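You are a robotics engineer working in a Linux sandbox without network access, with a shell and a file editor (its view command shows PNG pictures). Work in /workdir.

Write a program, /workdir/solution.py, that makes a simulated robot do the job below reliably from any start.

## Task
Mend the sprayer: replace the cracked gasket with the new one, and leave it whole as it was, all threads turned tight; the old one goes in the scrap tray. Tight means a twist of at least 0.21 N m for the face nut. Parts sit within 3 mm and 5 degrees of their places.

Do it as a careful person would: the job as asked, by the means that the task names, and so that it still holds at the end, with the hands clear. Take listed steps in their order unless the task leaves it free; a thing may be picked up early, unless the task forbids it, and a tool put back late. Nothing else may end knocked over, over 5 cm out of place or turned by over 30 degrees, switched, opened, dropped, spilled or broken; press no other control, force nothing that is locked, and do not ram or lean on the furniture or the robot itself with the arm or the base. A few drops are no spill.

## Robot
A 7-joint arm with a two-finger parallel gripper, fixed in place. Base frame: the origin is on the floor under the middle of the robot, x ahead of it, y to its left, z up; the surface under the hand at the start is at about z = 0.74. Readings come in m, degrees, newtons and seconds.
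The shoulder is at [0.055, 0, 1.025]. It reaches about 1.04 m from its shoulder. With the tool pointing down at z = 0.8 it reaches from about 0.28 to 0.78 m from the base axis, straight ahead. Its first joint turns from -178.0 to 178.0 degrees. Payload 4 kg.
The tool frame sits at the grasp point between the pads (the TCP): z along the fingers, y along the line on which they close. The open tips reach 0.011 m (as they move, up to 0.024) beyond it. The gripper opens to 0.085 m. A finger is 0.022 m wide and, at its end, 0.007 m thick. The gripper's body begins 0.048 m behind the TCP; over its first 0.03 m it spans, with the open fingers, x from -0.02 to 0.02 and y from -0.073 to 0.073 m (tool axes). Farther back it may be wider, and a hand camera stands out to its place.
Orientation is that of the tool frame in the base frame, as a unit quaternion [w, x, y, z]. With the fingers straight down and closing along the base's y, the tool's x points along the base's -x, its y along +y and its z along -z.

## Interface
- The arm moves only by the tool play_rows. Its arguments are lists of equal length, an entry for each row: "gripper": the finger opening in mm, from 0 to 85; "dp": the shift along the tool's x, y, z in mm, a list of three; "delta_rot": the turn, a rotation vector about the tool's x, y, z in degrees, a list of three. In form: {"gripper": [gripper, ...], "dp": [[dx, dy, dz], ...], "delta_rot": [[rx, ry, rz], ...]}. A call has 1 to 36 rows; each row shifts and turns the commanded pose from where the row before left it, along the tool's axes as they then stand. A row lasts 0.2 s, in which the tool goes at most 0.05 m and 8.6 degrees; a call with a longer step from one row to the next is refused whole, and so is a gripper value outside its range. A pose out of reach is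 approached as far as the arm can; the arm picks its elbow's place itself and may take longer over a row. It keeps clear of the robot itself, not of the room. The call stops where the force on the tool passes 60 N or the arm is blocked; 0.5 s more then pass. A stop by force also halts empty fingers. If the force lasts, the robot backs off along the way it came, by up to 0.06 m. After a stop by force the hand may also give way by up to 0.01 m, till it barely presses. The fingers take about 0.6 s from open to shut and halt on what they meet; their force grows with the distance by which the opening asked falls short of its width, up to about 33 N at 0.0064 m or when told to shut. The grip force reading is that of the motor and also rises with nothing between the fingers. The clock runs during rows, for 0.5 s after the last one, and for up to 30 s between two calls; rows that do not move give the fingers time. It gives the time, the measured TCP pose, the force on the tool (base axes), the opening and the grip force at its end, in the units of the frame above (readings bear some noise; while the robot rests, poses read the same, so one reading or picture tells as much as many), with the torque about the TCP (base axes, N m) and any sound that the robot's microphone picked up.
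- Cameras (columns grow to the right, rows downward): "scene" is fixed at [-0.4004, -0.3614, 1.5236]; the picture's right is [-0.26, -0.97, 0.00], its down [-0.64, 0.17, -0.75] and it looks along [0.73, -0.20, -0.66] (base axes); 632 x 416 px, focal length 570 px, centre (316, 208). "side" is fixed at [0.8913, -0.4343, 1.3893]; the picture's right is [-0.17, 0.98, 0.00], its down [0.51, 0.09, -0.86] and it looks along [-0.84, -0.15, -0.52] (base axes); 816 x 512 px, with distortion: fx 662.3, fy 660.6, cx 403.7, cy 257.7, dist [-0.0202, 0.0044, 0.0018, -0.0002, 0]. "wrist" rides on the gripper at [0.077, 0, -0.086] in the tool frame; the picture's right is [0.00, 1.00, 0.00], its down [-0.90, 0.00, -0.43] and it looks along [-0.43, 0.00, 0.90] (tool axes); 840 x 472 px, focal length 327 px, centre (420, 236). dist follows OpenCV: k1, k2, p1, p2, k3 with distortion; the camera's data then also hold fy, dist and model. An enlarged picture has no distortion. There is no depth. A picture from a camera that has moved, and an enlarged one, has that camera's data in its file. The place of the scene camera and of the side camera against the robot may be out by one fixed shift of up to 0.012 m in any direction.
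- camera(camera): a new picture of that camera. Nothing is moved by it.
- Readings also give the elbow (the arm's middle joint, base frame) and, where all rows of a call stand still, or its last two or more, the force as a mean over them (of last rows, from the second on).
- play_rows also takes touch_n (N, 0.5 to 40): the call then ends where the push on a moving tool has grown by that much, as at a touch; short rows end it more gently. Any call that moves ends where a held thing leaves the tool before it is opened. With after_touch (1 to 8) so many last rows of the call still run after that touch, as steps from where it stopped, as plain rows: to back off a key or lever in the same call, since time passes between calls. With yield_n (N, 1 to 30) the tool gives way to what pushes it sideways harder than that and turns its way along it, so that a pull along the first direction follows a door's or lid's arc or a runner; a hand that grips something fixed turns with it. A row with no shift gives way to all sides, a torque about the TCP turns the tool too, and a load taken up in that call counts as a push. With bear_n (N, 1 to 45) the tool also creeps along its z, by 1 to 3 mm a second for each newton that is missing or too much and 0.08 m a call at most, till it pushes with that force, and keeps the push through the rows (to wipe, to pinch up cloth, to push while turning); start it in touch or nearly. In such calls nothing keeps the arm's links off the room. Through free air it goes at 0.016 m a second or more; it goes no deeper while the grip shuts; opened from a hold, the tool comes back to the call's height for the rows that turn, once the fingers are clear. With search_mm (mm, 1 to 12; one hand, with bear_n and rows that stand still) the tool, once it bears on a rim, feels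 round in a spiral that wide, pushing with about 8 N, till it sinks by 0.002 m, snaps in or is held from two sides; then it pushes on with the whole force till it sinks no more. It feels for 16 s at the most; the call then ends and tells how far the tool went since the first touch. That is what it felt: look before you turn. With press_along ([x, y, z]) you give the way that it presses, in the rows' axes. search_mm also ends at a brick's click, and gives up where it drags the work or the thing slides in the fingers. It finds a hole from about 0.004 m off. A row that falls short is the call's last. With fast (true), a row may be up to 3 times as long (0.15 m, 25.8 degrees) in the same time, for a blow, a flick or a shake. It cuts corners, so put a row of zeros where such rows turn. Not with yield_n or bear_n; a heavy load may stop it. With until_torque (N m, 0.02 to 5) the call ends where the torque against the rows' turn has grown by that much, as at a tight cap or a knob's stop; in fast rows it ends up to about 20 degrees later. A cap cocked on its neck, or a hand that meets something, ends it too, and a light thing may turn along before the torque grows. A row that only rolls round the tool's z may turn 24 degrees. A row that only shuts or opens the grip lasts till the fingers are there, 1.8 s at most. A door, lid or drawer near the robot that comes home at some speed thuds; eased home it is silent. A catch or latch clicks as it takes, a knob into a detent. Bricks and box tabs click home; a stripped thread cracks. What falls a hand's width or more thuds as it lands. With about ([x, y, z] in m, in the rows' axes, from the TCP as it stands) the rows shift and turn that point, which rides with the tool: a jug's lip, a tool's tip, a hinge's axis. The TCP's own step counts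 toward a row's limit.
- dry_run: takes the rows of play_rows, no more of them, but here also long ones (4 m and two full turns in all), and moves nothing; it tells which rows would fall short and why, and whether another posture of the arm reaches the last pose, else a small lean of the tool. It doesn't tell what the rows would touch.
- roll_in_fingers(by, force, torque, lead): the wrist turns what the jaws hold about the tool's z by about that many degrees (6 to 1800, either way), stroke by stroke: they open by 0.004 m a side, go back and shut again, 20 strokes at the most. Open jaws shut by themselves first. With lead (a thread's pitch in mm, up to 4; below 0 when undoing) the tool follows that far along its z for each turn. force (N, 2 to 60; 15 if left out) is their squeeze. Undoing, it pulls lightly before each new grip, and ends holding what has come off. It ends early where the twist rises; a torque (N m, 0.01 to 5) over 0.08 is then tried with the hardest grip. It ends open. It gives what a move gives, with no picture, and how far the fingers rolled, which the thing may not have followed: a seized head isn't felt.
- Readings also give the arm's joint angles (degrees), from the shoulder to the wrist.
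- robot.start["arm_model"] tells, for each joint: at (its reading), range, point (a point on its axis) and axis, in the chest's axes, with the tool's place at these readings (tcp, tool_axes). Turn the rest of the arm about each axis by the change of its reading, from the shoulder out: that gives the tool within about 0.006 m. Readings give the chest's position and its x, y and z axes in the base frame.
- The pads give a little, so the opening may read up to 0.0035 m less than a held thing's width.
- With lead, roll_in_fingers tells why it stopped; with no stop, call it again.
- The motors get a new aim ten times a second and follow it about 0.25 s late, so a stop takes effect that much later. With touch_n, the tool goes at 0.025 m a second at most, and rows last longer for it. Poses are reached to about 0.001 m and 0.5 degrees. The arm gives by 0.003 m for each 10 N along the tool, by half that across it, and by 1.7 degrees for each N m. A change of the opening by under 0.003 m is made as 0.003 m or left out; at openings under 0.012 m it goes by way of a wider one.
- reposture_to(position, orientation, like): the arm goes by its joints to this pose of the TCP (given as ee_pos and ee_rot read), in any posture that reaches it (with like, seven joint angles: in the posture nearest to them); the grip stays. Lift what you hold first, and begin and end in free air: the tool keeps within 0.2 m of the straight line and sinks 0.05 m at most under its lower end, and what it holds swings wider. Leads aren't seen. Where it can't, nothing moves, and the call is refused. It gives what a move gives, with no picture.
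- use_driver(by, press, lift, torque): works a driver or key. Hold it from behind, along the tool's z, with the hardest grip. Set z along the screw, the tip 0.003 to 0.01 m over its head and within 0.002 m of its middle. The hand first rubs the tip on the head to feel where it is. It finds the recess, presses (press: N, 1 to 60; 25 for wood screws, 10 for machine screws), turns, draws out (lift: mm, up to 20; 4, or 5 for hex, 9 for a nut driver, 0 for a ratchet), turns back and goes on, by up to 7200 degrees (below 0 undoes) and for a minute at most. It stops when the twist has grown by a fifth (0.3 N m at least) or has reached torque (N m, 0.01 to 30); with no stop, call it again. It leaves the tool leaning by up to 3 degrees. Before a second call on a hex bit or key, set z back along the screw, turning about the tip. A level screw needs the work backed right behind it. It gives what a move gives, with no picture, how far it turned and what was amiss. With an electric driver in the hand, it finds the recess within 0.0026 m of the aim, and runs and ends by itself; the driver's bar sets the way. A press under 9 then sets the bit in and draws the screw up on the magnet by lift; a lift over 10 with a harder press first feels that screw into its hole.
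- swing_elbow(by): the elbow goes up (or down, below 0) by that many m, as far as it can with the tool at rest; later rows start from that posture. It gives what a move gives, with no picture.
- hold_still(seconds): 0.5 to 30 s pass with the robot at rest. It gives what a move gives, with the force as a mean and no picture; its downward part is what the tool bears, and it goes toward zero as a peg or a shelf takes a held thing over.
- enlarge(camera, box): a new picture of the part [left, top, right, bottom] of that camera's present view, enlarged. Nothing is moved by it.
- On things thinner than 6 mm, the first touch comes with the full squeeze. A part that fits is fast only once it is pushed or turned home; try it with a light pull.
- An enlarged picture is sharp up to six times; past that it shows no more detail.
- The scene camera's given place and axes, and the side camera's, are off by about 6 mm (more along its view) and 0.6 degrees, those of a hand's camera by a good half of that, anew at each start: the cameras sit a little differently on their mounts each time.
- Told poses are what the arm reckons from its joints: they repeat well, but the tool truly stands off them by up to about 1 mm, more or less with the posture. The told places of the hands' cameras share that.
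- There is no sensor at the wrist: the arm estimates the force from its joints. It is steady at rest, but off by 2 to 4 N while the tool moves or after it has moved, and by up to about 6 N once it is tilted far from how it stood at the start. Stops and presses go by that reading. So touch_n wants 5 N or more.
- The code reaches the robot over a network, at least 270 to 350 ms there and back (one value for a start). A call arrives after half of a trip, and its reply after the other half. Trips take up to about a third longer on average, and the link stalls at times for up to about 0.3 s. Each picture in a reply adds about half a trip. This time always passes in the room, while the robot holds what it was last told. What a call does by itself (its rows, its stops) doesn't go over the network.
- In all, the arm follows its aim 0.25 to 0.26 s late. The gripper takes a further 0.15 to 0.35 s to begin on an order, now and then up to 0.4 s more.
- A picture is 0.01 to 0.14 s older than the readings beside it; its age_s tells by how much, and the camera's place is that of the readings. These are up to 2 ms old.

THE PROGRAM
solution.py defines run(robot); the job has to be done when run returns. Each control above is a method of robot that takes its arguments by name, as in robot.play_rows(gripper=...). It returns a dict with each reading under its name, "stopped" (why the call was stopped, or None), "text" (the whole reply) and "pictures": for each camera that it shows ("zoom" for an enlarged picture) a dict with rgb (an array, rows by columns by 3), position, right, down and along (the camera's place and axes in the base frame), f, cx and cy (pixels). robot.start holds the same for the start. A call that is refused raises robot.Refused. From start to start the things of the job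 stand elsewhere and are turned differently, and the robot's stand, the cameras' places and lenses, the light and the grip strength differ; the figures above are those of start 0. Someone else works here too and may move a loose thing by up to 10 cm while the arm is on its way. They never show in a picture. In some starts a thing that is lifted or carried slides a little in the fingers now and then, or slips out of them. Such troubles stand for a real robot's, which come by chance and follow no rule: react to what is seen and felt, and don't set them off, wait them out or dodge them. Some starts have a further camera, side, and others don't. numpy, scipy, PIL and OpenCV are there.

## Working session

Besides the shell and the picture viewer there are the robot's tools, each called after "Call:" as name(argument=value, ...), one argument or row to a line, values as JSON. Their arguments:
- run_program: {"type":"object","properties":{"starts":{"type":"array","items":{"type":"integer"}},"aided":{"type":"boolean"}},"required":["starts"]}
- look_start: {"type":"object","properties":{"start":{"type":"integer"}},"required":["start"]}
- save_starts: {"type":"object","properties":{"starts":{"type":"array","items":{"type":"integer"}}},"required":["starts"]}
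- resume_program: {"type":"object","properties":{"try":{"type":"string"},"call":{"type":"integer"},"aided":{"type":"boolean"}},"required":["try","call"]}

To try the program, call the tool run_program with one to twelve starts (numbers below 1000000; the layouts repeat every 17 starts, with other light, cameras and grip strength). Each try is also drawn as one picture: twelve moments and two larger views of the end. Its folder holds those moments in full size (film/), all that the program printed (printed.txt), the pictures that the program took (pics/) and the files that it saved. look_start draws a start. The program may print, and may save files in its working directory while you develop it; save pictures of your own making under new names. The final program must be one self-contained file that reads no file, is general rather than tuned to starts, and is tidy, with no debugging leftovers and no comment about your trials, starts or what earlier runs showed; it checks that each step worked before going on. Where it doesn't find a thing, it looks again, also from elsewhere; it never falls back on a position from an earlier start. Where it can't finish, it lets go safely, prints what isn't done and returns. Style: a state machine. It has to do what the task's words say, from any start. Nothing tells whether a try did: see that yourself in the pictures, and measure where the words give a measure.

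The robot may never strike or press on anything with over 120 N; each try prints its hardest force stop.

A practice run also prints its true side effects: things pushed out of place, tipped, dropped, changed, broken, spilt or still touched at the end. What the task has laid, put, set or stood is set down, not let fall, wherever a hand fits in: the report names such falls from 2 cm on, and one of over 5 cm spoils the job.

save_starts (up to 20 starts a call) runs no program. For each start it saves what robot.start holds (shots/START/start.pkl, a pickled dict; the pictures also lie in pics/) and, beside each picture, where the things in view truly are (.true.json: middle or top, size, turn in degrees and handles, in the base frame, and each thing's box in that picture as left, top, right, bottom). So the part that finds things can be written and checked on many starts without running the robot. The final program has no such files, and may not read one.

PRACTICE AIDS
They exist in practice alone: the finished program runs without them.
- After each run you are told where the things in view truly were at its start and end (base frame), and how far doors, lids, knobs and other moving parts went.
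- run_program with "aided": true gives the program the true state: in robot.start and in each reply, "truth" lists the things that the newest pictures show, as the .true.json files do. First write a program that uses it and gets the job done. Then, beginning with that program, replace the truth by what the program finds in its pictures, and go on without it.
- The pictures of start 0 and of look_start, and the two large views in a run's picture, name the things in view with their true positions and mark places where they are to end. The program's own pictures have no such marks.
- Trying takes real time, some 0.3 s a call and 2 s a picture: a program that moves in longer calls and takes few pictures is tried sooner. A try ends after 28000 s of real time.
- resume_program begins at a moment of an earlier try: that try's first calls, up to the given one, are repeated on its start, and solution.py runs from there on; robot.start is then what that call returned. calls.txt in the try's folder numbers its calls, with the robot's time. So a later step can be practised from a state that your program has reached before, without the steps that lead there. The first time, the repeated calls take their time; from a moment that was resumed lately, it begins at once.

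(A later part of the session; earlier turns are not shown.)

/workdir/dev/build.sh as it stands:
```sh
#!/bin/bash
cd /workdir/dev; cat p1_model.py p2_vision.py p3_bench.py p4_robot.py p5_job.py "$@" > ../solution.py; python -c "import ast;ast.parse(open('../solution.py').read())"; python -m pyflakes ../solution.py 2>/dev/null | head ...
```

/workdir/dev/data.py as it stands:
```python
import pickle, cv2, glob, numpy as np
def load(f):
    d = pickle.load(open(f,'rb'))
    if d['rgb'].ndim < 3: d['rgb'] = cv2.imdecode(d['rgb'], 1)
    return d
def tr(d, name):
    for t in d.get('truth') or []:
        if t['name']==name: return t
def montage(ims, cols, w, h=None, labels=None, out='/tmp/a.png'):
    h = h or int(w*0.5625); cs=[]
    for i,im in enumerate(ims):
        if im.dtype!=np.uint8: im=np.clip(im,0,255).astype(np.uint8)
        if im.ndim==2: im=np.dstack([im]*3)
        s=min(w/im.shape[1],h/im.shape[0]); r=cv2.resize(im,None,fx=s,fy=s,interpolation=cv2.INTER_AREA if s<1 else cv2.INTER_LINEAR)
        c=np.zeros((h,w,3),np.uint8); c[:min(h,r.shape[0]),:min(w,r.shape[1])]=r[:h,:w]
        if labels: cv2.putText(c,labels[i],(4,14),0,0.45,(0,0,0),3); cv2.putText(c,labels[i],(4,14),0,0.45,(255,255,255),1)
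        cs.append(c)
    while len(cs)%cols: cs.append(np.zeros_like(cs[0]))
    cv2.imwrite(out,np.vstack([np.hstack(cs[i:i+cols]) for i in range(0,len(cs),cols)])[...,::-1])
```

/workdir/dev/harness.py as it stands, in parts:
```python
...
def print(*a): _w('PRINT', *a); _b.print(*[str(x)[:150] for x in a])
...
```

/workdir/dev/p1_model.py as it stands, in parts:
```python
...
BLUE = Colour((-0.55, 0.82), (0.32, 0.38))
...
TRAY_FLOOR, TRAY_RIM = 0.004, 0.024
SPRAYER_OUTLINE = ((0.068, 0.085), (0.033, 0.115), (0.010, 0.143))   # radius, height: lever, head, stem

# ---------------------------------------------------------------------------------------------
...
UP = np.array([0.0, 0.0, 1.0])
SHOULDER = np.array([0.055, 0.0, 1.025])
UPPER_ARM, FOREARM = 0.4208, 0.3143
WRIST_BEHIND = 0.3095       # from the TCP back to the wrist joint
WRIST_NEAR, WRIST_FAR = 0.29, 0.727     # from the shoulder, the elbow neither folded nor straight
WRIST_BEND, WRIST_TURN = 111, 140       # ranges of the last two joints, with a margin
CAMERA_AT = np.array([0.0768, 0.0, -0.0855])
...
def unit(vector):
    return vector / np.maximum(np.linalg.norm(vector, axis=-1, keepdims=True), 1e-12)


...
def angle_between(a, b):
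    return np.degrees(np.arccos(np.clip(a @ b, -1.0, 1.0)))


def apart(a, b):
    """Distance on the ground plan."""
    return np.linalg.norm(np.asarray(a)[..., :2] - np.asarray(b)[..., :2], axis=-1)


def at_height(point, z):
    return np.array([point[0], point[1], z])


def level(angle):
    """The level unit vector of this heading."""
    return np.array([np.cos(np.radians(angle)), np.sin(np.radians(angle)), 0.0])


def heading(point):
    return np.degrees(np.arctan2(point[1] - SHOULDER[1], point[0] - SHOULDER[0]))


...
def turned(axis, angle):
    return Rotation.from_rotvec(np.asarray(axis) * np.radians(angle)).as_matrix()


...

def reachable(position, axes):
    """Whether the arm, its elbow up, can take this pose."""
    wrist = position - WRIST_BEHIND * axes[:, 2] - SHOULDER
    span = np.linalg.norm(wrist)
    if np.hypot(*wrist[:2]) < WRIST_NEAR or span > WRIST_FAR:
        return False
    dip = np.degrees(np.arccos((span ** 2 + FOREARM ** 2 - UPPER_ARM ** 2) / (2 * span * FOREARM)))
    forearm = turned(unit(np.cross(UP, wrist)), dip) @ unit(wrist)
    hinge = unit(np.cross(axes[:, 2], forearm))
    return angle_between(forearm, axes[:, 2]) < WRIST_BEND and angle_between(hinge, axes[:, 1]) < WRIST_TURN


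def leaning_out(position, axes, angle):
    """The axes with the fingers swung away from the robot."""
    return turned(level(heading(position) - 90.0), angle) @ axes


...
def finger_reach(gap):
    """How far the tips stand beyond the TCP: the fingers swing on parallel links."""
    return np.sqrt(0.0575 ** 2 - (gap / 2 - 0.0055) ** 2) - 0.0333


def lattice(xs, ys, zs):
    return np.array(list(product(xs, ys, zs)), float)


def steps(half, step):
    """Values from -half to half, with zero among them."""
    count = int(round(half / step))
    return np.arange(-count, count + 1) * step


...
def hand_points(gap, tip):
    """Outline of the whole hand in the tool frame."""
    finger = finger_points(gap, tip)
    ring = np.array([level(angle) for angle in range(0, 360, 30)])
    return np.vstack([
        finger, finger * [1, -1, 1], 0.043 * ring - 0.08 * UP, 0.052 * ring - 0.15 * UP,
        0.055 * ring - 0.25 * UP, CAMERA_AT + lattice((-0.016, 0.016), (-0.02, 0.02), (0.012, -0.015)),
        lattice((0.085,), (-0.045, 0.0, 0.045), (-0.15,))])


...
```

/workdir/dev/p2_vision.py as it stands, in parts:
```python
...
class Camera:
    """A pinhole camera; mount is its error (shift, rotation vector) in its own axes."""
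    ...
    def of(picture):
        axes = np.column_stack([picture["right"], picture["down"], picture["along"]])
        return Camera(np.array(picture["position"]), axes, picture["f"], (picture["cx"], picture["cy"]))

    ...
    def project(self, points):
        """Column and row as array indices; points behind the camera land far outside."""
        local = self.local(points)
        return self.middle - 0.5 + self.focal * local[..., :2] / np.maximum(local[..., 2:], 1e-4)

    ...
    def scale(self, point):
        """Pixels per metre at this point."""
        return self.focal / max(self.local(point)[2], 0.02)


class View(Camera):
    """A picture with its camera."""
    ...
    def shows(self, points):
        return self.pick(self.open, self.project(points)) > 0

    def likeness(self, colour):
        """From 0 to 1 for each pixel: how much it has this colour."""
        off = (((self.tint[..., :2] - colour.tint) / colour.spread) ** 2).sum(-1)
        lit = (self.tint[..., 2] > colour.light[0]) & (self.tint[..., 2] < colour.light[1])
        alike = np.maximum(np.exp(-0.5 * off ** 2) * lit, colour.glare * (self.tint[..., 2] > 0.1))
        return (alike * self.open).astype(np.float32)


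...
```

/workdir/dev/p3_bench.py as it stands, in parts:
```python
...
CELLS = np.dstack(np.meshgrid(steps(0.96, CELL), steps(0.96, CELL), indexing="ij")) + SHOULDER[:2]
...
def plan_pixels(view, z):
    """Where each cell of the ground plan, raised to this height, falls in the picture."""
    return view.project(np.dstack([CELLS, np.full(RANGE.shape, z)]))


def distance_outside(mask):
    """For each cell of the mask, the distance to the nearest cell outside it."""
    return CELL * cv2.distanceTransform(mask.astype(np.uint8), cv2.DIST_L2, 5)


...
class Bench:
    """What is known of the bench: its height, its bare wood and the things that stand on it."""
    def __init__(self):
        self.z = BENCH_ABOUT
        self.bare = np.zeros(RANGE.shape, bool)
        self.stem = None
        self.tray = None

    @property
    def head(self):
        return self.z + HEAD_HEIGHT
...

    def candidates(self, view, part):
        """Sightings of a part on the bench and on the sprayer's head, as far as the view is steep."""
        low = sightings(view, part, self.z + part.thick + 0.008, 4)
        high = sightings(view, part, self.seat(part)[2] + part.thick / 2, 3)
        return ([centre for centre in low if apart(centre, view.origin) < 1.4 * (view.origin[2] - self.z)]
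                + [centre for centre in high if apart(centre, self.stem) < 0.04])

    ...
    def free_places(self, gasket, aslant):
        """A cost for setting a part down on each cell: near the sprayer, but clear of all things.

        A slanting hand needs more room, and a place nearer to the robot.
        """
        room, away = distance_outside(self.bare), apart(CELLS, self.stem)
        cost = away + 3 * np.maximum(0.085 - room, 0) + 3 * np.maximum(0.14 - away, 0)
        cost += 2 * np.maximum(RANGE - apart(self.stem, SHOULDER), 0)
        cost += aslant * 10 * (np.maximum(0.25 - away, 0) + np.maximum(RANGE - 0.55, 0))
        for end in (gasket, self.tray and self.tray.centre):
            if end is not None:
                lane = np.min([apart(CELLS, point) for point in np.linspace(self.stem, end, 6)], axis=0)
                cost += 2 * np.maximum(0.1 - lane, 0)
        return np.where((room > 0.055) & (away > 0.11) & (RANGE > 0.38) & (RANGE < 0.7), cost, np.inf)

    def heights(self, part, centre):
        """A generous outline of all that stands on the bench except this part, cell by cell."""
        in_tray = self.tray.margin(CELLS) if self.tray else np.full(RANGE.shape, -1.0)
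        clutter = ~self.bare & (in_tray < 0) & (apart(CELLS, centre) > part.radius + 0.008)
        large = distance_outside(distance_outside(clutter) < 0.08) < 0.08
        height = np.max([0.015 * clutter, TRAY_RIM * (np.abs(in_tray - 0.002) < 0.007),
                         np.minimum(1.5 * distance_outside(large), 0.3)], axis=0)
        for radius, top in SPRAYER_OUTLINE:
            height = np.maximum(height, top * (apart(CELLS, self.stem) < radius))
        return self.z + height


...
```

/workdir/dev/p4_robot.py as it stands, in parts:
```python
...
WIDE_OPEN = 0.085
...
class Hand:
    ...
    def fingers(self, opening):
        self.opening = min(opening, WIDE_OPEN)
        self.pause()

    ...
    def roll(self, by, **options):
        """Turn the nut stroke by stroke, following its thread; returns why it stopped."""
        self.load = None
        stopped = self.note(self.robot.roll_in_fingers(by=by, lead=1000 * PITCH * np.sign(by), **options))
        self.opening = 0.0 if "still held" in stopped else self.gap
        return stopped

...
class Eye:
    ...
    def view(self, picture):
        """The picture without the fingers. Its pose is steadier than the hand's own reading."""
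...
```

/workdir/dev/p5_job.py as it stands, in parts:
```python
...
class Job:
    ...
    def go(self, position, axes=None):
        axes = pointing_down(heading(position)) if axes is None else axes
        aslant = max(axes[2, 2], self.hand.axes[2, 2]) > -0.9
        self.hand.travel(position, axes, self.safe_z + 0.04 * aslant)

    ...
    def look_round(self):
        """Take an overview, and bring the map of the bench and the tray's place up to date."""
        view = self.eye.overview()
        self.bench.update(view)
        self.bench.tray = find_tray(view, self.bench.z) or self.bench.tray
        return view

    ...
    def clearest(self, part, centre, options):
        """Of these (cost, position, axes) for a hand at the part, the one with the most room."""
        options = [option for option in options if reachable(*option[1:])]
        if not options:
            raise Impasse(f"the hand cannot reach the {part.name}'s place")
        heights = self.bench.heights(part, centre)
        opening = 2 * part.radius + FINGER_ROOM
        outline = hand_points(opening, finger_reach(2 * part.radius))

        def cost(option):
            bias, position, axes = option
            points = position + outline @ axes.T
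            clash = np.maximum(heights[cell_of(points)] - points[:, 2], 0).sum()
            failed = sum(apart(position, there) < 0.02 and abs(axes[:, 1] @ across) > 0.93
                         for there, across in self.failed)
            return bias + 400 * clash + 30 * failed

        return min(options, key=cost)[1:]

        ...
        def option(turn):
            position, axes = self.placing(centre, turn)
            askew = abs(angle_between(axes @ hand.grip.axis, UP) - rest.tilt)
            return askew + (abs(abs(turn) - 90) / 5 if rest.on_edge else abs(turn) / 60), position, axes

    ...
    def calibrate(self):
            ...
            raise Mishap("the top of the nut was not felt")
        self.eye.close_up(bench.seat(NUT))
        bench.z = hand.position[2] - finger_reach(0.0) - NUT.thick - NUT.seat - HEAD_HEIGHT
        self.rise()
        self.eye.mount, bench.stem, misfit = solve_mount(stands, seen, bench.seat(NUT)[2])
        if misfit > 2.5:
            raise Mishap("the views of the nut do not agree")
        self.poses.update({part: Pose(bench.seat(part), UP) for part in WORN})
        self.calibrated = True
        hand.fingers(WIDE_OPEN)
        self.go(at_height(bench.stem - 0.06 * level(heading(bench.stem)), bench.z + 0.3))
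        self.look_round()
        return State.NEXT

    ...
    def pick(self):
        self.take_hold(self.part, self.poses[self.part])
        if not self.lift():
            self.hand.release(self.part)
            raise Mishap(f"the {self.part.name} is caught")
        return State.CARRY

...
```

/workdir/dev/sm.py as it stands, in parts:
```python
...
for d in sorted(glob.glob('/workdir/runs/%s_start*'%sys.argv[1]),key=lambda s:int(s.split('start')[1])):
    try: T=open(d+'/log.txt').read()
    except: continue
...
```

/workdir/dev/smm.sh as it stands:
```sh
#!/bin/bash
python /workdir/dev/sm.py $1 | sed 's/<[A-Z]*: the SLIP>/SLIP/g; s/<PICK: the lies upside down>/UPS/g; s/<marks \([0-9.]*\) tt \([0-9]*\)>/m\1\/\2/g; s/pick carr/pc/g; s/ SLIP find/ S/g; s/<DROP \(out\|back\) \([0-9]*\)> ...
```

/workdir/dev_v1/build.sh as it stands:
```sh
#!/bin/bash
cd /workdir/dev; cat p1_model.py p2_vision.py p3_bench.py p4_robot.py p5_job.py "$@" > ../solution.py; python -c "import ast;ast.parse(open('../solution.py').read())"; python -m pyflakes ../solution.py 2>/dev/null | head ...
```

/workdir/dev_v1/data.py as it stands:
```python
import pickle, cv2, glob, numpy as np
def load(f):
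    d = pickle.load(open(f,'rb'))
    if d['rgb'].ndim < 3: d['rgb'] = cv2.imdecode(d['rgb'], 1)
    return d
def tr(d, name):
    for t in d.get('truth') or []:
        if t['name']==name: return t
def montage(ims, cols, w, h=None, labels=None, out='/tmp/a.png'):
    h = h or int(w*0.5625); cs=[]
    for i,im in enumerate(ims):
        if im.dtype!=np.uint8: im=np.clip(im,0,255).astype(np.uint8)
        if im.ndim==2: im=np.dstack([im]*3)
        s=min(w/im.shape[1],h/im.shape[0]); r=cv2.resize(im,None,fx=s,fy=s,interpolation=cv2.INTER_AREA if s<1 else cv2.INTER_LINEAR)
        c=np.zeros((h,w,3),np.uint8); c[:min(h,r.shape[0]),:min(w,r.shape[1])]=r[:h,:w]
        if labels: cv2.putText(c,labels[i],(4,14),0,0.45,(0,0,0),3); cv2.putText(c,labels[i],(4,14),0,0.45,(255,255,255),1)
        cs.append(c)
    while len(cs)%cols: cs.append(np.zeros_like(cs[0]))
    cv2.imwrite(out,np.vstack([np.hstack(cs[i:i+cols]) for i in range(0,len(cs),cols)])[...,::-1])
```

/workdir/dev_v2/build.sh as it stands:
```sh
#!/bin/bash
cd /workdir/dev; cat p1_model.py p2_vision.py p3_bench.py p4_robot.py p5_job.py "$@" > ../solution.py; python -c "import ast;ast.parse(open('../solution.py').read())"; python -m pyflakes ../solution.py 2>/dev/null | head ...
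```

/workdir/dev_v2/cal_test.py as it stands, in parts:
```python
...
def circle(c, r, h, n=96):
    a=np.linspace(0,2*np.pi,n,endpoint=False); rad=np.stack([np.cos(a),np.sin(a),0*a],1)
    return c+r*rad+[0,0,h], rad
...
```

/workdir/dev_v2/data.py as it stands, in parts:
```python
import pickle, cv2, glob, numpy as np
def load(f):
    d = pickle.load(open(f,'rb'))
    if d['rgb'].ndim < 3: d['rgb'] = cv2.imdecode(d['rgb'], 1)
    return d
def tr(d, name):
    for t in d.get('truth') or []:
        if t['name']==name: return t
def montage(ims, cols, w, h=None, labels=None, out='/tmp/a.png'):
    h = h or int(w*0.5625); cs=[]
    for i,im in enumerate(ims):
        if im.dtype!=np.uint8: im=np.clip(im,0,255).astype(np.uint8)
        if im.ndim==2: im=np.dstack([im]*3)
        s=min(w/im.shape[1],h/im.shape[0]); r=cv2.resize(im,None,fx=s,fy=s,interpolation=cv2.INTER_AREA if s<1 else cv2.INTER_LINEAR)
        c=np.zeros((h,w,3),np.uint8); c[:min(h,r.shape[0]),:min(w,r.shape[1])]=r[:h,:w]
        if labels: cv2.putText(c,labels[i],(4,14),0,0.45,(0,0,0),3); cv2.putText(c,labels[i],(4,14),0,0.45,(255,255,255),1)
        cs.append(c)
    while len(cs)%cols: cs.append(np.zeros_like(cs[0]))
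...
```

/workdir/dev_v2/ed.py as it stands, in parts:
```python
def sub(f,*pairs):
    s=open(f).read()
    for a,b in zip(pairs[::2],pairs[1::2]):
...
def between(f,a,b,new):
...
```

```bash
cd /workdir/dev; cat > g2.py <<'E'

def run(robot):
    p = robot.camera(camera='scene')['pictures']['scene']; r = robot.hold_still(seconds=0.5)
    _b.print(r['ee_pos'], r['ee_rot'])
    ims = []
    for name in ('scene', 'side'):
        try: p = robot.camera(camera=name)['pictures'][name]
        except Exception as e: continue
        c = Camera.of(p); px = c.project(np.array([0.285, -0.575, 0.85])); h = 0.16 * c.scale(np.array([0.285, -0.575, 0.85]))
        H, W = p['rgb'].shape[:2]
        z = robot.enlarge(camera=name, box=np.clip([px - h, px + h], 0, [W, H]).astype(int).ravel().tolist())['pictures']['zoom']
        axes = Rotation.from_quat(np.roll(r['ee_rot'], -1)).as_matrix()
        im = z['rgb'].copy(); cz = Camera.of(z)
        for q in cz.project(np.array(r['ee_pos']) + hand_points(0.046, finger_reach(0.046)) @ axes.T): cv2.circle(im, tuple(int(v) for v in q), 2, (255, 0, 0), -1)
        cv2.imwrite('hand_%s.png' % name, im[..., ::-1])
E
./build.sh harness.py g2.py
```

```text
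1461 ../solution.py
```

Call:
resume_program(
  try="031_start42",
  call=297,
)

```text
start 42: the program ran to its end; ended at 721 s after 6 calls; force stops 1, the hardest at 60 N; side effects: none; picture: runs/032_start42/film.png
truly, at the start (base frame, m): new gasket middle [0.121, -0.527, 0.76], turned -165.0 degrees; flow disc middle [0.3, -0.615, 0.852], turned -180.0 degrees; spray face middle [0.3, -0.615, 0.864], turned -180.0 degrees; face nut middle [0.3, -0.615, 0.878], turned -180.0 degrees; cracked gasket middle [0.3, -0.615, 0.844], turned -180.0 degrees; scrap top [0.034, -0.69, 0.744], turned 164.0 degrees; gasket peg middle [0.121, -0.527, 0.753], turned -165.0 degrees
truly, at the end (base frame, m): new gasket middle [0.3, -0.615, 0.844], turned 51.0 degrees; flow disc middle [0.299, -0.615, 0.852], turned -178.0 degrees; spray face middle [0.299, -0.615, 0.864], turned -143.0 degrees; face nut middle [0.27, -0.538, 0.747], turned -116.0 degrees; cracked gasket middle [0.036, -0.692, 0.748], turned 163.0 degrees; scrap top [0.036, -0.69, 0.744], turned 163.0 degrees; gasket peg middle [0.121, -0.527, 0.753], turned -165.0 degrees; scrap tray middle [0.036, -0.69, 0.752], turned 163.0 degrees; leaflet middle [0.424, -0.81, 0.873], turned -171.0 degrees
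[0.2689, -0.5349, 0.773] [0.047, 0.825, -0.558, 0.079]
```

```bash
cd /workdir/dev; ls ../runs/032_start42; python - <<'E'
import cv2,glob
from data import montage
fs=sorted(glob.glob('/workdir/runs/032_start42/hand_*.png')); ims=[cv2.imread(f)[...,::-1] for f in fs]; print([i.shape for i in ims])
montage(ims,2,640,640)
E
```

```text
calls.txt
film
film.png
hand_scene.png
hand_side.png
log.txt
pics
printed.txt
solution.py
[(416, 632, 3), (510, 816, 3)]
```

View /tmp/a.png

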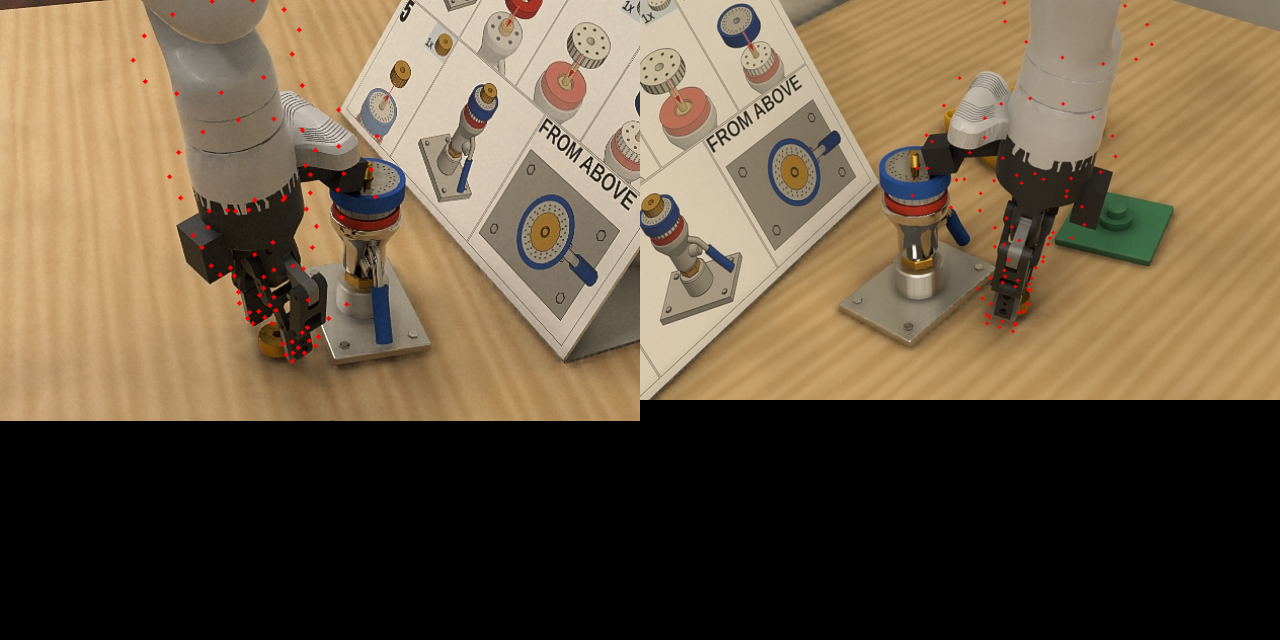

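```bash
cd /workdir/dev; python - <<'E'
from ed import sub, between
between('p1_model.py','def reachable(','def leaning_out(','''def wrist_angles(position, axes):
    """The last two joints' angles for this pose, the elbow up; infinite if it is out of reach."""
    wrist = position - WRIST_BEHIND * axes[:, 2] - SHOULDER
    span = np.linalg.norm(wrist)
    if np.hypot(*wrist[:2]) < WRIST_NEAR or span > WRIST_FAR:
        return np.inf, np.inf
    dip = np.degrees(np.arccos((span ** 2 + FOREARM ** 2 - UPPER_ARM ** 2) / (2 * span * FOREARM)))
    forearm = turned(unit(np.cross(UP, wrist)), dip) @ unit(wrist)
    hinge = unit(np.cross(axes[:, 2], forearm))
    return angle_between(forearm, axes[:, 2]), angle_between(hinge, axes[:, 1])


def reachable(position, axes, turn=180):
    bent, spun = wrist_angles(position, axes)
    return bent < WRIST_BEND and spun <= turn


''')
sub('p1_model.py',
'''SPRAYER_OUTLINE = ((0.068, 0.085), (0.033, 0.115), (0.010, 0.143))   # radius, height: lever, head, stem
''','''SPRAYER_OUTLINE = ((0.035, 0.133), (0.014, 0.146))     # radius and height of the stack, and of the stem
LEVER_REACH, LEVER_HEIGHT = 0.07, 0.085
''',
'''CAMERA_AT + lattice((-0.016, 0.016), (-0.02, 0.02), (0.012, -0.015)),
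        lattice((0.085,), (-0.045, 0.0, 0.045), (-0.15,))])''','''lattice((-0.07, -0.05), steps(0.025, 0.025), (-0.062,)),
        CAMERA_AT + lattice(steps(0.017, 0.017), steps(0.02, 0.02), (0.014, -0.015)),
        lattice((0.085,), steps(0.045, 0.045), (-0.15,))])''')
sub('p5_job.py','if reachable(*option[1:])]','if reachable(*option[1:], WRIST_TURN)]',
'''        self.go(at_height(bench.stem - 0.06 * level(heading(bench.stem)), bench.z + 0.3))
        self.look_round()
''','''        self.go(at_height(bench.stem - 0.06 * level(heading(bench.stem)), bench.z + 0.3))
        bench.find_lever(self.look_round())
''')
sub('p3_bench.py','''        self.tray = None

''','''        self.tray = None
        self.lever = None   # the cells over which the sprayer's lever may stand

''',
'''    def candidates(self''','''    def find_lever(self, view):
        """Narrow the lever's cells down to the side on which its blue grip shows."""
        away = apart(CELLS, self.stem)
        self.lever = away < LEVER_REACH
        blue = view.pick(view.likeness(BLUE), plan_pixels(view, self.z + LEVER_HEIGHT / 2)) > 0.5
        grip = CELLS[blue & self.lever & (away > 0.05)]
        if len(grip) > 5 and grip.std(0).max() < 0.01:
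            self.lever &= apart(CELLS, grip.mean(0)) < 0.04

    def candidates(self''',
'''np.minimum(1.5 * distance_outside(large), 0.3)], axis=0)''','''LEVER_HEIGHT * self.lever, np.minimum(1.5 * distance_outside(large), 0.3)], axis=0)''',
'3 * np.maximum(0.14 - away, 0)','3 * np.maximum(0.16 - away, 0)')
E
cat > lv.py <<'E'
import sys,glob,re; sys.path.insert(0,'/workdir/dev')
from data import *
exec(''.join(open('/workdir/dev/'+f).read() for f in ('p1_model.py','p2_vision.py','p3_bench.py')))
ims=[];lab=[]
for run in sorted(glob.glob('/workdir/runs/022_*')+glob.glob('/workdir/runs/019_*')+glob.glob('/workdir/runs/031_*')):
    L=open(run+'/log.txt').read(); n=int(re.findall(r'#(\d+) camera',L[:L.index('STATE next')])[-1])
    d=load(run+'/v%03d.pkl'%n); v=View(d,d['wood'],d['mount']); b=Bench(); b.z=d['z']; b.stem=d['stem']; b.find_lever(v)
    im=d['rgb'].copy()
    edge=b.lever&(distance_outside(b.lever)<0.004)
    for q in plan_pixels(v,b.z+0.0425)[edge]: cv2.circle(im,tuple(int(x) for x in q),1,(255,0,0),-1)
    c=v.project(at_height(b.stem,0.8)).astype(int); ims.append(im[max(c[1]-90,0):c[1]+90,c[0]-90:c[0]+90]); lab.append(run[-7:]+' %d'%b.lever.sum())
montage(ims,8,160,160,lab)
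E
python lv.py
```

```text
(no output)
```

View /tmp/a.png

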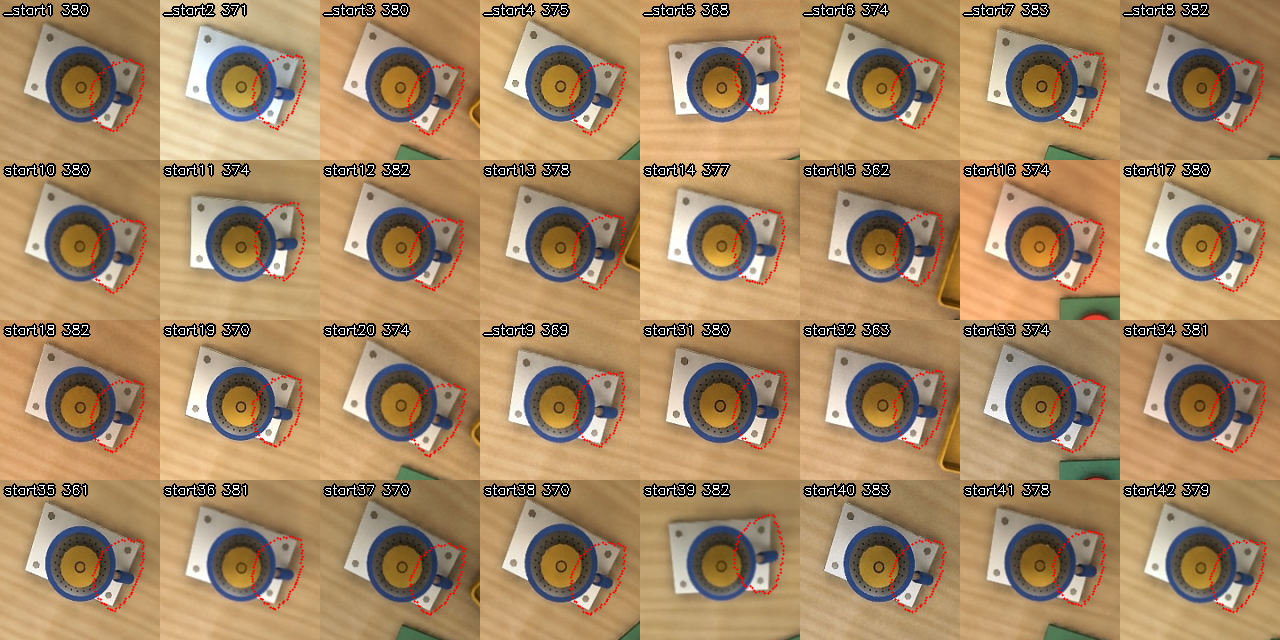

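```bash
cd /workdir/dev; python - <<'E'
from ed import sub, between
sub('p3_bench.py','grip.mean(0)) < 0.04','grip.mean(0)) < 0.028')
sub('p5_job.py','''        self.calibrated = True
        hand.fingers(WIDE_OPEN)''','''        hand.fingers(WIDE_OPEN)''','''        bench.find_lever(self.look_round())
''','''        bench.find_lever(self.look_round())
        self.calibrated = True
''')
E
./build.sh harness.py
```

```text
1463 ../solution.py
```

Call:
run_program(
  starts=[31,34,35,38,42,43,44,45,46,47,48,49],
  aided=true,
)

```text
start 31: the program ran to its end; ended at 824 s after 269 calls; force stops 0; side effects: none; picture: runs/033_start31/film.png
truly, at the start (base frame, m): new gasket middle [0.022, -0.484, 0.76], turned 165.0 degrees; flow disc middle [0.2, -0.615, 0.852], turned -180.0 degrees; spray face middle [0.2, -0.615, 0.864], turned -180.0 degrees; face nut middle [0.2, -0.615, 0.878], turned -180.0 degrees; cracked gasket middle [0.2, -0.615, 0.844], turned -180.0 degrees; scrap top [0.049, -0.699, 0.744], turned -154.0 degrees; gasket peg middle [0.022, -0.484, 0.753], turned 165.0 degrees
truly, at the end (base frame, m): new gasket middle [0.2, -0.616, 0.844], turned -179.0 degrees; flow disc middle [0.201, -0.615, 0.852], turned 176.0 degrees; spray face middle [0.2, -0.615, 0.864], turned 177.0 degrees; face nut middle [0.2, -0.615, 0.878], turned -5.0 degrees; cracked gasket middle [0.051, -0.7, 0.748], turned 166.0 degrees; scrap top [0.049, -0.699, 0.744], turned -154.0 degrees; scrap tray middle [0.049, -0.699, 0.752], turned -154.0 degrees; leaflet middle [0.092, -0.928, 0.873], turned 180.0 degrees; gasket peg middle [0.022, -0.484, 0.753], turned 165.0 degrees
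TIGHTEN: the nut bears 0.66 N m
Done: the sprayer is mended.

start 34: the program ran to its end; ended at 819 s after 275 calls; force stops 0; side effects: none; picture: runs/033_start34/film.png
truly, at the start (base frame, m): new gasket middle [0.174, -0.493, 0.76], turned -171.0 degrees; flow disc middle [0.3, -0.615, 0.852], turned -180.0 degrees; spray face middle [0.3, -0.615, 0.864], turned -180.0 degrees; face nut middle [0.3, -0.615, 0.878], turned -180.0 degrees; cracked gasket middle [0.3, -0.615, 0.844], turned -180.0 degrees; scrap top [0.08, -0.679, 0.744], turned 171.0 degrees; gasket peg middle [0.174, -0.493, 0.753], turned -171.0 degrees
truly, at the end (base frame, m): new gasket middle [0.3, -0.615, 0.844], turned -163.0 degrees; flow disc middle [0.3, -0.615, 0.852], turned 178.0 degrees; spray face middle [0.301, -0.615, 0.864], turned 179.0 degrees; face nut middle [0.3, -0.615, 0.878], turned -175.0 degrees; cracked gasket middle [0.079, -0.679, 0.748], turned 160.0 degrees; scrap top [0.08, -0.68, 0.744], turned 171.0 degrees; scrap tray middle [0.08, -0.68, 0.752], turned 171.0 degrees; leaflet middle [0.249, -0.9, 0.873], turned 179.0 degrees; gasket peg middle [0.175, -0.493, 0.753], turned -171.0 degrees
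TIGHTEN: the nut bears 0.61 N m
Done: the sprayer is mended.

start 35: the program ran to its end; ended at 842 s after 275 calls; force stops 0; side effects: none; picture: runs/033_start35/film.png
truly, at the start (base frame, m): new gasket middle [0.096, -0.495, 0.76], turned 157.0 degrees; flow disc middle [0.3, -0.615, 0.852], turned -180.0 degrees; spray face middle [0.3, -0.615, 0.864], turned -180.0 degrees; face nut middle [0.3, -0.615, 0.878], turned -180.0 degrees; cracked gasket middle [0.3, -0.615, 0.844], turned -180.0 degrees; scrap top [0.058, -0.707, 0.744], turned -163.0 degrees; gasket peg middle [0.096, -0.495, 0.753], turned 157.0 degrees
truly, at the end (base frame, m): new gasket middle [0.3, -0.616, 0.844], turned 173.0 degrees; flow disc middle [0.3, -0.615, 0.852], turned 179.0 degrees; spray face middle [0.3, -0.616, 0.864], turned 178.0 degrees; face nut middle [0.3, -0.615, 0.878], turned -175.0 degrees; cracked gasket middle [0.056, -0.708, 0.748], turned 159.0 degrees; scrap top [0.058, -0.708, 0.744], turned -163.0 degrees; scrap tray middle [0.058, -0.708, 0.752], turned -163.0 degrees; gasket peg middle [0.096, -0.495, 0.753], turned 157.0 degrees; leaflet middle [0.272, -0.935, 0.873], turned 177.0 degrees
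TIGHTEN: the nut bears 0.67 N m
Done: the sprayer is mended.

start 38: the program ran to its end; ended at 838 s after 274 calls; force stops 0; side effects: none; picture: runs/033_start38/film.png
truly, at the start (base frame, m): new gasket middle [0.186, -0.565, 0.76], turned 160.0 degrees; flow disc middle [0.35, -0.615, 0.852], turned -180.0 degrees; spray face middle [0.35, -0.615, 0.864], turned -180.0 degrees; face nut middle [0.35, -0.615, 0.878], turned -180.0 degrees; cracked gasket middle [0.35, -0.615, 0.844], turned -180.0 degrees; scrap top [0.081, -0.702, 0.744], turned -178.0 degrees; gasket peg middle [0.186, -0.565, 0.753], turned 160.0 degrees
truly, at the end (base frame, m): new gasket middle [0.35, -0.615, 0.844], turned 171.0 degrees; flow disc middle [0.35, -0.616, 0.852], turned 178.0 degrees; spray face middle [0.35, -0.615, 0.864], turned 178.0 degrees; face nut middle [0.35, -0.615, 0.878], turned -11.0 degrees; cracked gasket middle [0.08, -0.704, 0.748], turned 157.0 degrees; scrap top [0.082, -0.703, 0.744], turned -178.0 degrees; scrap tray middle [0.082, -0.703, 0.752], turned -178.0 degrees; leaflet middle [0.247, -0.901, 0.873], turned 176.0 degrees; gasket peg middle [0.187, -0.564, 0.753], turned 160.0 degrees
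TIGHTEN: the nut bears 0.66 N m
Done: the sprayer is mended.

start 42: the program ran to its end; ended at 909 s after 328 calls; force stops 0; side effects: none; picture: runs/033_start42/film.png
truly, at the start (base frame, m): new gasket middle [0.121, -0.527, 0.76], turned -165.0 degrees; flow disc middle [0.3, -0.615, 0.852], turned -180.0 degrees; spray face middle [0.3, -0.615, 0.864], turned -180.0 degrees; face nut middle [0.3, -0.615, 0.878], turned -180.0 degrees; cracked gasket middle [0.3, -0.615, 0.844], turned -180.0 degrees; scrap top [0.034, -0.69, 0.744], turned 164.0 degrees; gasket peg middle [0.121, -0.527, 0.753], turned -165.0 degrees
truly, at the end (base frame, m): new gasket middle [0.301, -0.615, 0.844], turned -151.0 degrees; flow disc middle [0.3, -0.616, 0.852], turned -178.0 degrees; spray face middle [0.3, -0.616, 0.864], turned -174.0 degrees; face nut middle [0.3, -0.615, 0.878], turned 6.0 degrees; cracked gasket middle [0.034, -0.692, 0.748], turned 157.0 degrees; scrap top [0.034, -0.69, 0.744], turned 164.0 degrees; scrap tray middle [0.034, -0.69, 0.752], turned 164.0 degrees; gasket peg middle [0.121, -0.527, 0.753], turned -165.0 degrees; leaflet middle [0.424, -0.81, 0.873], turned -171.0 degrees
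PARK: the face nut slipped out of the fingers
FIT: the spray face slipped out of the fingers
TIGHTEN: the nut bears 0.67 N m
Done: the sprayer is mended.

start 43: the program ran to its end; ended at 1031 s after 391 calls; force stops 0; side effects: none; picture: runs/033_start43/film.png
truly, at the start (base frame, m): new gasket middle [-0.005, -0.545, 0.76], turned 180.0 degrees; spray face middle [0.2, -0.615, 0.864], turned -180.0 degrees; face nut middle [0.2, -0.615, 0.878], turned -180.0 degrees; cracked gasket middle [0.2, -0.615, 0.844], turned -180.0 degrees; scrap top [0.01, -0.704, 0.744], turned -164.0 degrees; gasket peg middle [-0.005, -0.545, 0.753], turned 180.0 degrees
truly, at the end (base frame, m): new gasket middle [0.2, -0.614, 0.844], turned -162.0 degrees; flow disc middle [0.2, -0.614, 0.852], turned -122.0 degrees; spray face middle [0.2, -0.615, 0.864], turned 177.0 degrees; face nut middle [0.2, -0.615, 0.878], turned -4.0 degrees; cracked gasket middle [0.01, -0.702, 0.748], turned 162.0 degrees; scrap top [0.01, -0.704, 0.744], turned -164.0 degrees; scrap tray middle [0.01, -0.704, 0.752], turned -164.0 degrees; gasket peg middle [-0.005, -0.545, 0.753], turned 180.0 degrees; leaflet middle [0.244, -0.919, 0.873], turned -173.0 degrees
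FIT: the flow disc slipped out of the fingers
PICK: the flow disc lies upside down
TIGHTEN: the nut bears 0.64 N m
Done: the sprayer is mended.

start 44: the program ran to its end; ended at 503 s after 119 calls; force stops 0; side effects: sp nut is still touched; picture: runs/033_start44/film.png
truly, at the start (base frame, m): new gasket middle [0.149, -0.503, 0.76], turned 141.0 degrees; flow disc middle [0.3, -0.615, 0.852], turned -180.0 degrees; spray face middle [0.3, -0.615, 0.864], turned -180.0 degrees; face nut middle [0.3, -0.615, 0.878], turned -180.0 degrees; cracked gasket middle [0.3, -0.615, 0.844], turned -180.0 degrees; scrap top [0.025, -0.691, 0.744], turned -152.0 degrees; gasket peg middle [0.149, -0.503, 0.753], turned 141.0 degrees
truly, at the end (base frame, m): new gasket middle [0.14, -0.504, 0.76], turned 141.0 degrees; flow disc middle [0.3, -0.615, 0.852], turned -180.0 degrees; spray face middle [0.3, -0.615, 0.864], turned -180.0 degrees; face nut middle [0.374, -0.379, 0.902], turned -158.0 degrees; cracked gasket middle [0.3, -0.615, 0.844], turned -180.0 degrees; scrap top [0.025, -0.691, 0.744], turned -152.0 degrees; gasket peg middle [0.138, -0.504, 0.753], turned 143.0 degrees; leaflet middle [0.404, -0.797, 0.873], turned -170.0 degrees
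PARK: the face nut slipped out of the fingers
PICK: the face nut lies upside down
PARK: the hand cannot reach the face nut's place
END: the hand cannot reach the face nut's place
END: the hand cannot reach the face nut's place
END: the hand cannot reach the face nut's place
Not done: the cracked gasket is not in the scrap tray; the new gasket is not fitted; the flow disc is not fitted; the spray face is not fitted; the fa

start 45: the program ran to its end; ended at 830 s after 262 calls; force stops 0; side effects: none; picture: runs/033_start45/film.png
truly, at the start (base frame, m): new gasket middle [0.355, -0.547, 0.76], turned -103.0 degrees; flow disc middle [0.576, -0.435, 0.852], turned -135.0 degrees; spray face middle [0.576, -0.435, 0.864], turned -135.0 degrees; face nut middle [0.576, -0.435, 0.878], turned -135.0 degrees; cracked gasket middle [0.576, -0.435, 0.844], turned -135.0 degrees; scrap top [0.453, -0.669, 0.744], turned -132.0 degrees
truly, at the end (base frame, m): new gasket middle [0.576, -0.436, 0.844], turned -83.0 degrees; flow disc middle [0.577, -0.436, 0.852], turned -138.0 degrees; spray face middle [0.577, -0.435, 0.864], turned -138.0 degrees; face nut middle [0.576, -0.435, 0.878], turned -133.0 degrees; cracked gasket middle [0.456, -0.672, 0.748], turned -155.0 degrees; scrap top [0.453, -0.67, 0.744], turned -132.0 degrees; scrap tray middle [0.453, -0.67, 0.752], turned -132.0 degrees; gasket peg middle [0.355, -0.547, 0.753], turned -103.0 degrees; leaflet middle [0.758, -0.663, 0.873], turned -136.0 degrees
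TIGHTEN: the nut bears 0.63 N m
Done: the sprayer is mended.

start 46: the program ran to its end; ended at 849 s after 279 calls; force stops 0; side effects: none; picture: runs/033_start46/film.png
truly, at the start (base frame, m): new gasket middle [0.049, -0.536, 0.76], turned 152.0 degrees; flow disc middle [0.3, -0.615, 0.852], turned -180.0 degrees; spray face middle [0.3, -0.615, 0.864], turned -180.0 degrees; face nut middle [0.3, -0.615, 0.878], turned -180.0 degrees; cracked gasket middle [0.3, -0.615, 0.844], turned -180.0 degrees; scrap top [0.039, -0.733, 0.744], turned 146.0 degrees; gasket peg middle [0.049, -0.536, 0.753], turned 152.0 degrees
truly, at the end (base frame, m): new gasket middle [0.3, -0.615, 0.844], turned 174.0 degrees; flow disc middle [0.299, -0.615, 0.852], turned -180.0 degrees; spray face middle [0.3, -0.615, 0.864], turned 179.0 degrees; face nut middle [0.3, -0.615, 0.878], turned -15.0 degrees; cracked gasket middle [0.038, -0.733, 0.748], turned 173.0 degrees; scrap top [0.041, -0.734, 0.744], turned 146.0 degrees; scrap tray middle [0.041, -0.734, 0.752], turned 146.0 degrees; gasket peg middle [0.05, -0.536, 0.753], turned 152.0 degrees; leaflet middle [0.396, -0.863, 0.873], turned -171.0 degrees
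TIGHTEN: the nut bears 0.72 N m
Done: the sprayer is mended.

start 47: the program ran to its end; ended at 867 s after 285 calls; force stops 0; side effects: none; picture: runs/033_start47/film.png
truly, at the start (base frame, m): new gasket middle [0.76, -0.1, 0.76], turned -100.0 degrees; flow disc middle [0.715, 0.2, 0.852], turned -90.0 degrees; spray face middle [0.715, 0.2, 0.864], turned -90.0 degrees; face nut middle [0.715, 0.2, 0.878], turned -90.0 degrees; cracked gasket middle [0.715, 0.2, 0.844], turned -90.0 degrees; scrap top [0.759, 0.052, 0.744], turned -95.0 degrees
truly, at the end (base frame, m): new gasket middle [0.715, 0.201, 0.844], turned -76.0 degrees; flow disc middle [0.715, 0.201, 0.852], turned -92.0 degrees; spray face middle [0.715, 0.201, 0.864], turned -91.0 degrees; face nut middle [0.715, 0.2, 0.878], turned -88.0 degrees; cracked gasket middle [0.76, 0.051, 0.748], turned -103.0 degrees; scrap top [0.759, 0.052, 0.744], turned -95.0 degrees; scrap tray middle [0.759, 0.052, 0.752], turned -95.0 degrees; gasket peg middle [0.76, -0.1, 0.753], turned -100.0 degrees; leaflet middle [0.959, 0.227, 0.873], turned -94.0 degrees
PICK: the fingers did not close on the face nut
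TIGHTEN: the nut bears 0.69 N m
Done: the sprayer is mended.

start 48: the program ran to its end; ended at 868 s after 294 calls; force stops 0; side effects: none; picture: runs/033_start48/film.png
truly, at the start (base frame, m): new gasket middle [0.022, -0.484, 0.76], turned 165.0 degrees; flow disc middle [0.2, -0.615, 0.852], turned -180.0 degrees; spray face middle [0.2, -0.615, 0.864], turned -180.0 degrees; face nut middle [0.2, -0.615, 0.878], turned -180.0 degrees; cracked gasket middle [0.2, -0.615, 0.844], turned -180.0 degrees; scrap top [0.049, -0.699, 0.744], turned -154.0 degrees; gasket peg middle [0.022, -0.484, 0.753], turned 165.0 degrees
truly, at the end (base frame, m): new gasket middle [0.2, -0.615, 0.844], turned -179.0 degrees; flow disc middle [0.2, -0.615, 0.852], turned 178.0 degrees; spray face middle [0.2, -0.615, 0.864], turned 177.0 degrees; face nut middle [0.2, -0.615, 0.878], turned -5.0 degrees; cracked gasket middle [0.049, -0.7, 0.748], turned 166.0 degrees; scrap top [0.049, -0.7, 0.744], turned -154.0 degrees; scrap tray middle [0.049, -0.7, 0.752], turned -154.0 degrees; leaflet middle [0.092, -0.928, 0.873], turned 180.0 degrees; gasket peg middle [0.022, -0.484, 0.753], turned 165.0 degrees
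PICK: the face nut is no longer there
TIGHTEN: the nut bears 0.56 N m
Done: the sprayer is mended.

start 49: the program ran to its end; ended at 1037 s after 408 calls; force stops 0; side effects: none; picture: runs/033_start49/film.png
truly, at the start (base frame, m): new gasket middle [0.036, -0.489, 0.76], turned 175.0 degrees; flow disc middle [0.2, -0.615, 0.852], turned -180.0 degrees; spray face middle [0.2, -0.615, 0.864], turned -180.0 degrees; face nut middle [0.2, -0.615, 0.878], turned -180.0 degrees; cracked gasket middle [0.2, -0.615, 0.844], turned -180.0 degrees; scrap top [0.043, -0.611, 0.744], turned -179.0 degrees; gasket peg middle [0.036, -0.489, 0.753], turned 175.0 degrees
truly, at the end (base frame, m): new gasket middle [0.2, -0.616, 0.844], turned -171.0 degrees; flow disc middle [0.2, -0.615, 0.852], turned 176.0 degrees; spray face middle [0.2, -0.616, 0.864], turned 178.0 degrees; face nut middle [0.2, -0.615, 0.878], turned -138.0 degrees; cracked gasket middle [0.044, -0.612, 0.748], turned 165.0 degrees; scrap top [0.043, -0.611, 0.744], turned -179.0 degrees; scrap tray middle [0.043, -0.611, 0.752], turned -179.0 degrees; gasket peg middle [0.036, -0.489, 0.753], turned 175.0 degrees; leaflet middle [0.093, -0.886, 0.873], turned -176.0 degrees
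PARK: the face nut slipped out of the fingers
PICK: the fingers did not close on the flow disc
TIGHTEN: the nut bears 0.81 N m
Done: the sprayer is mended.
```

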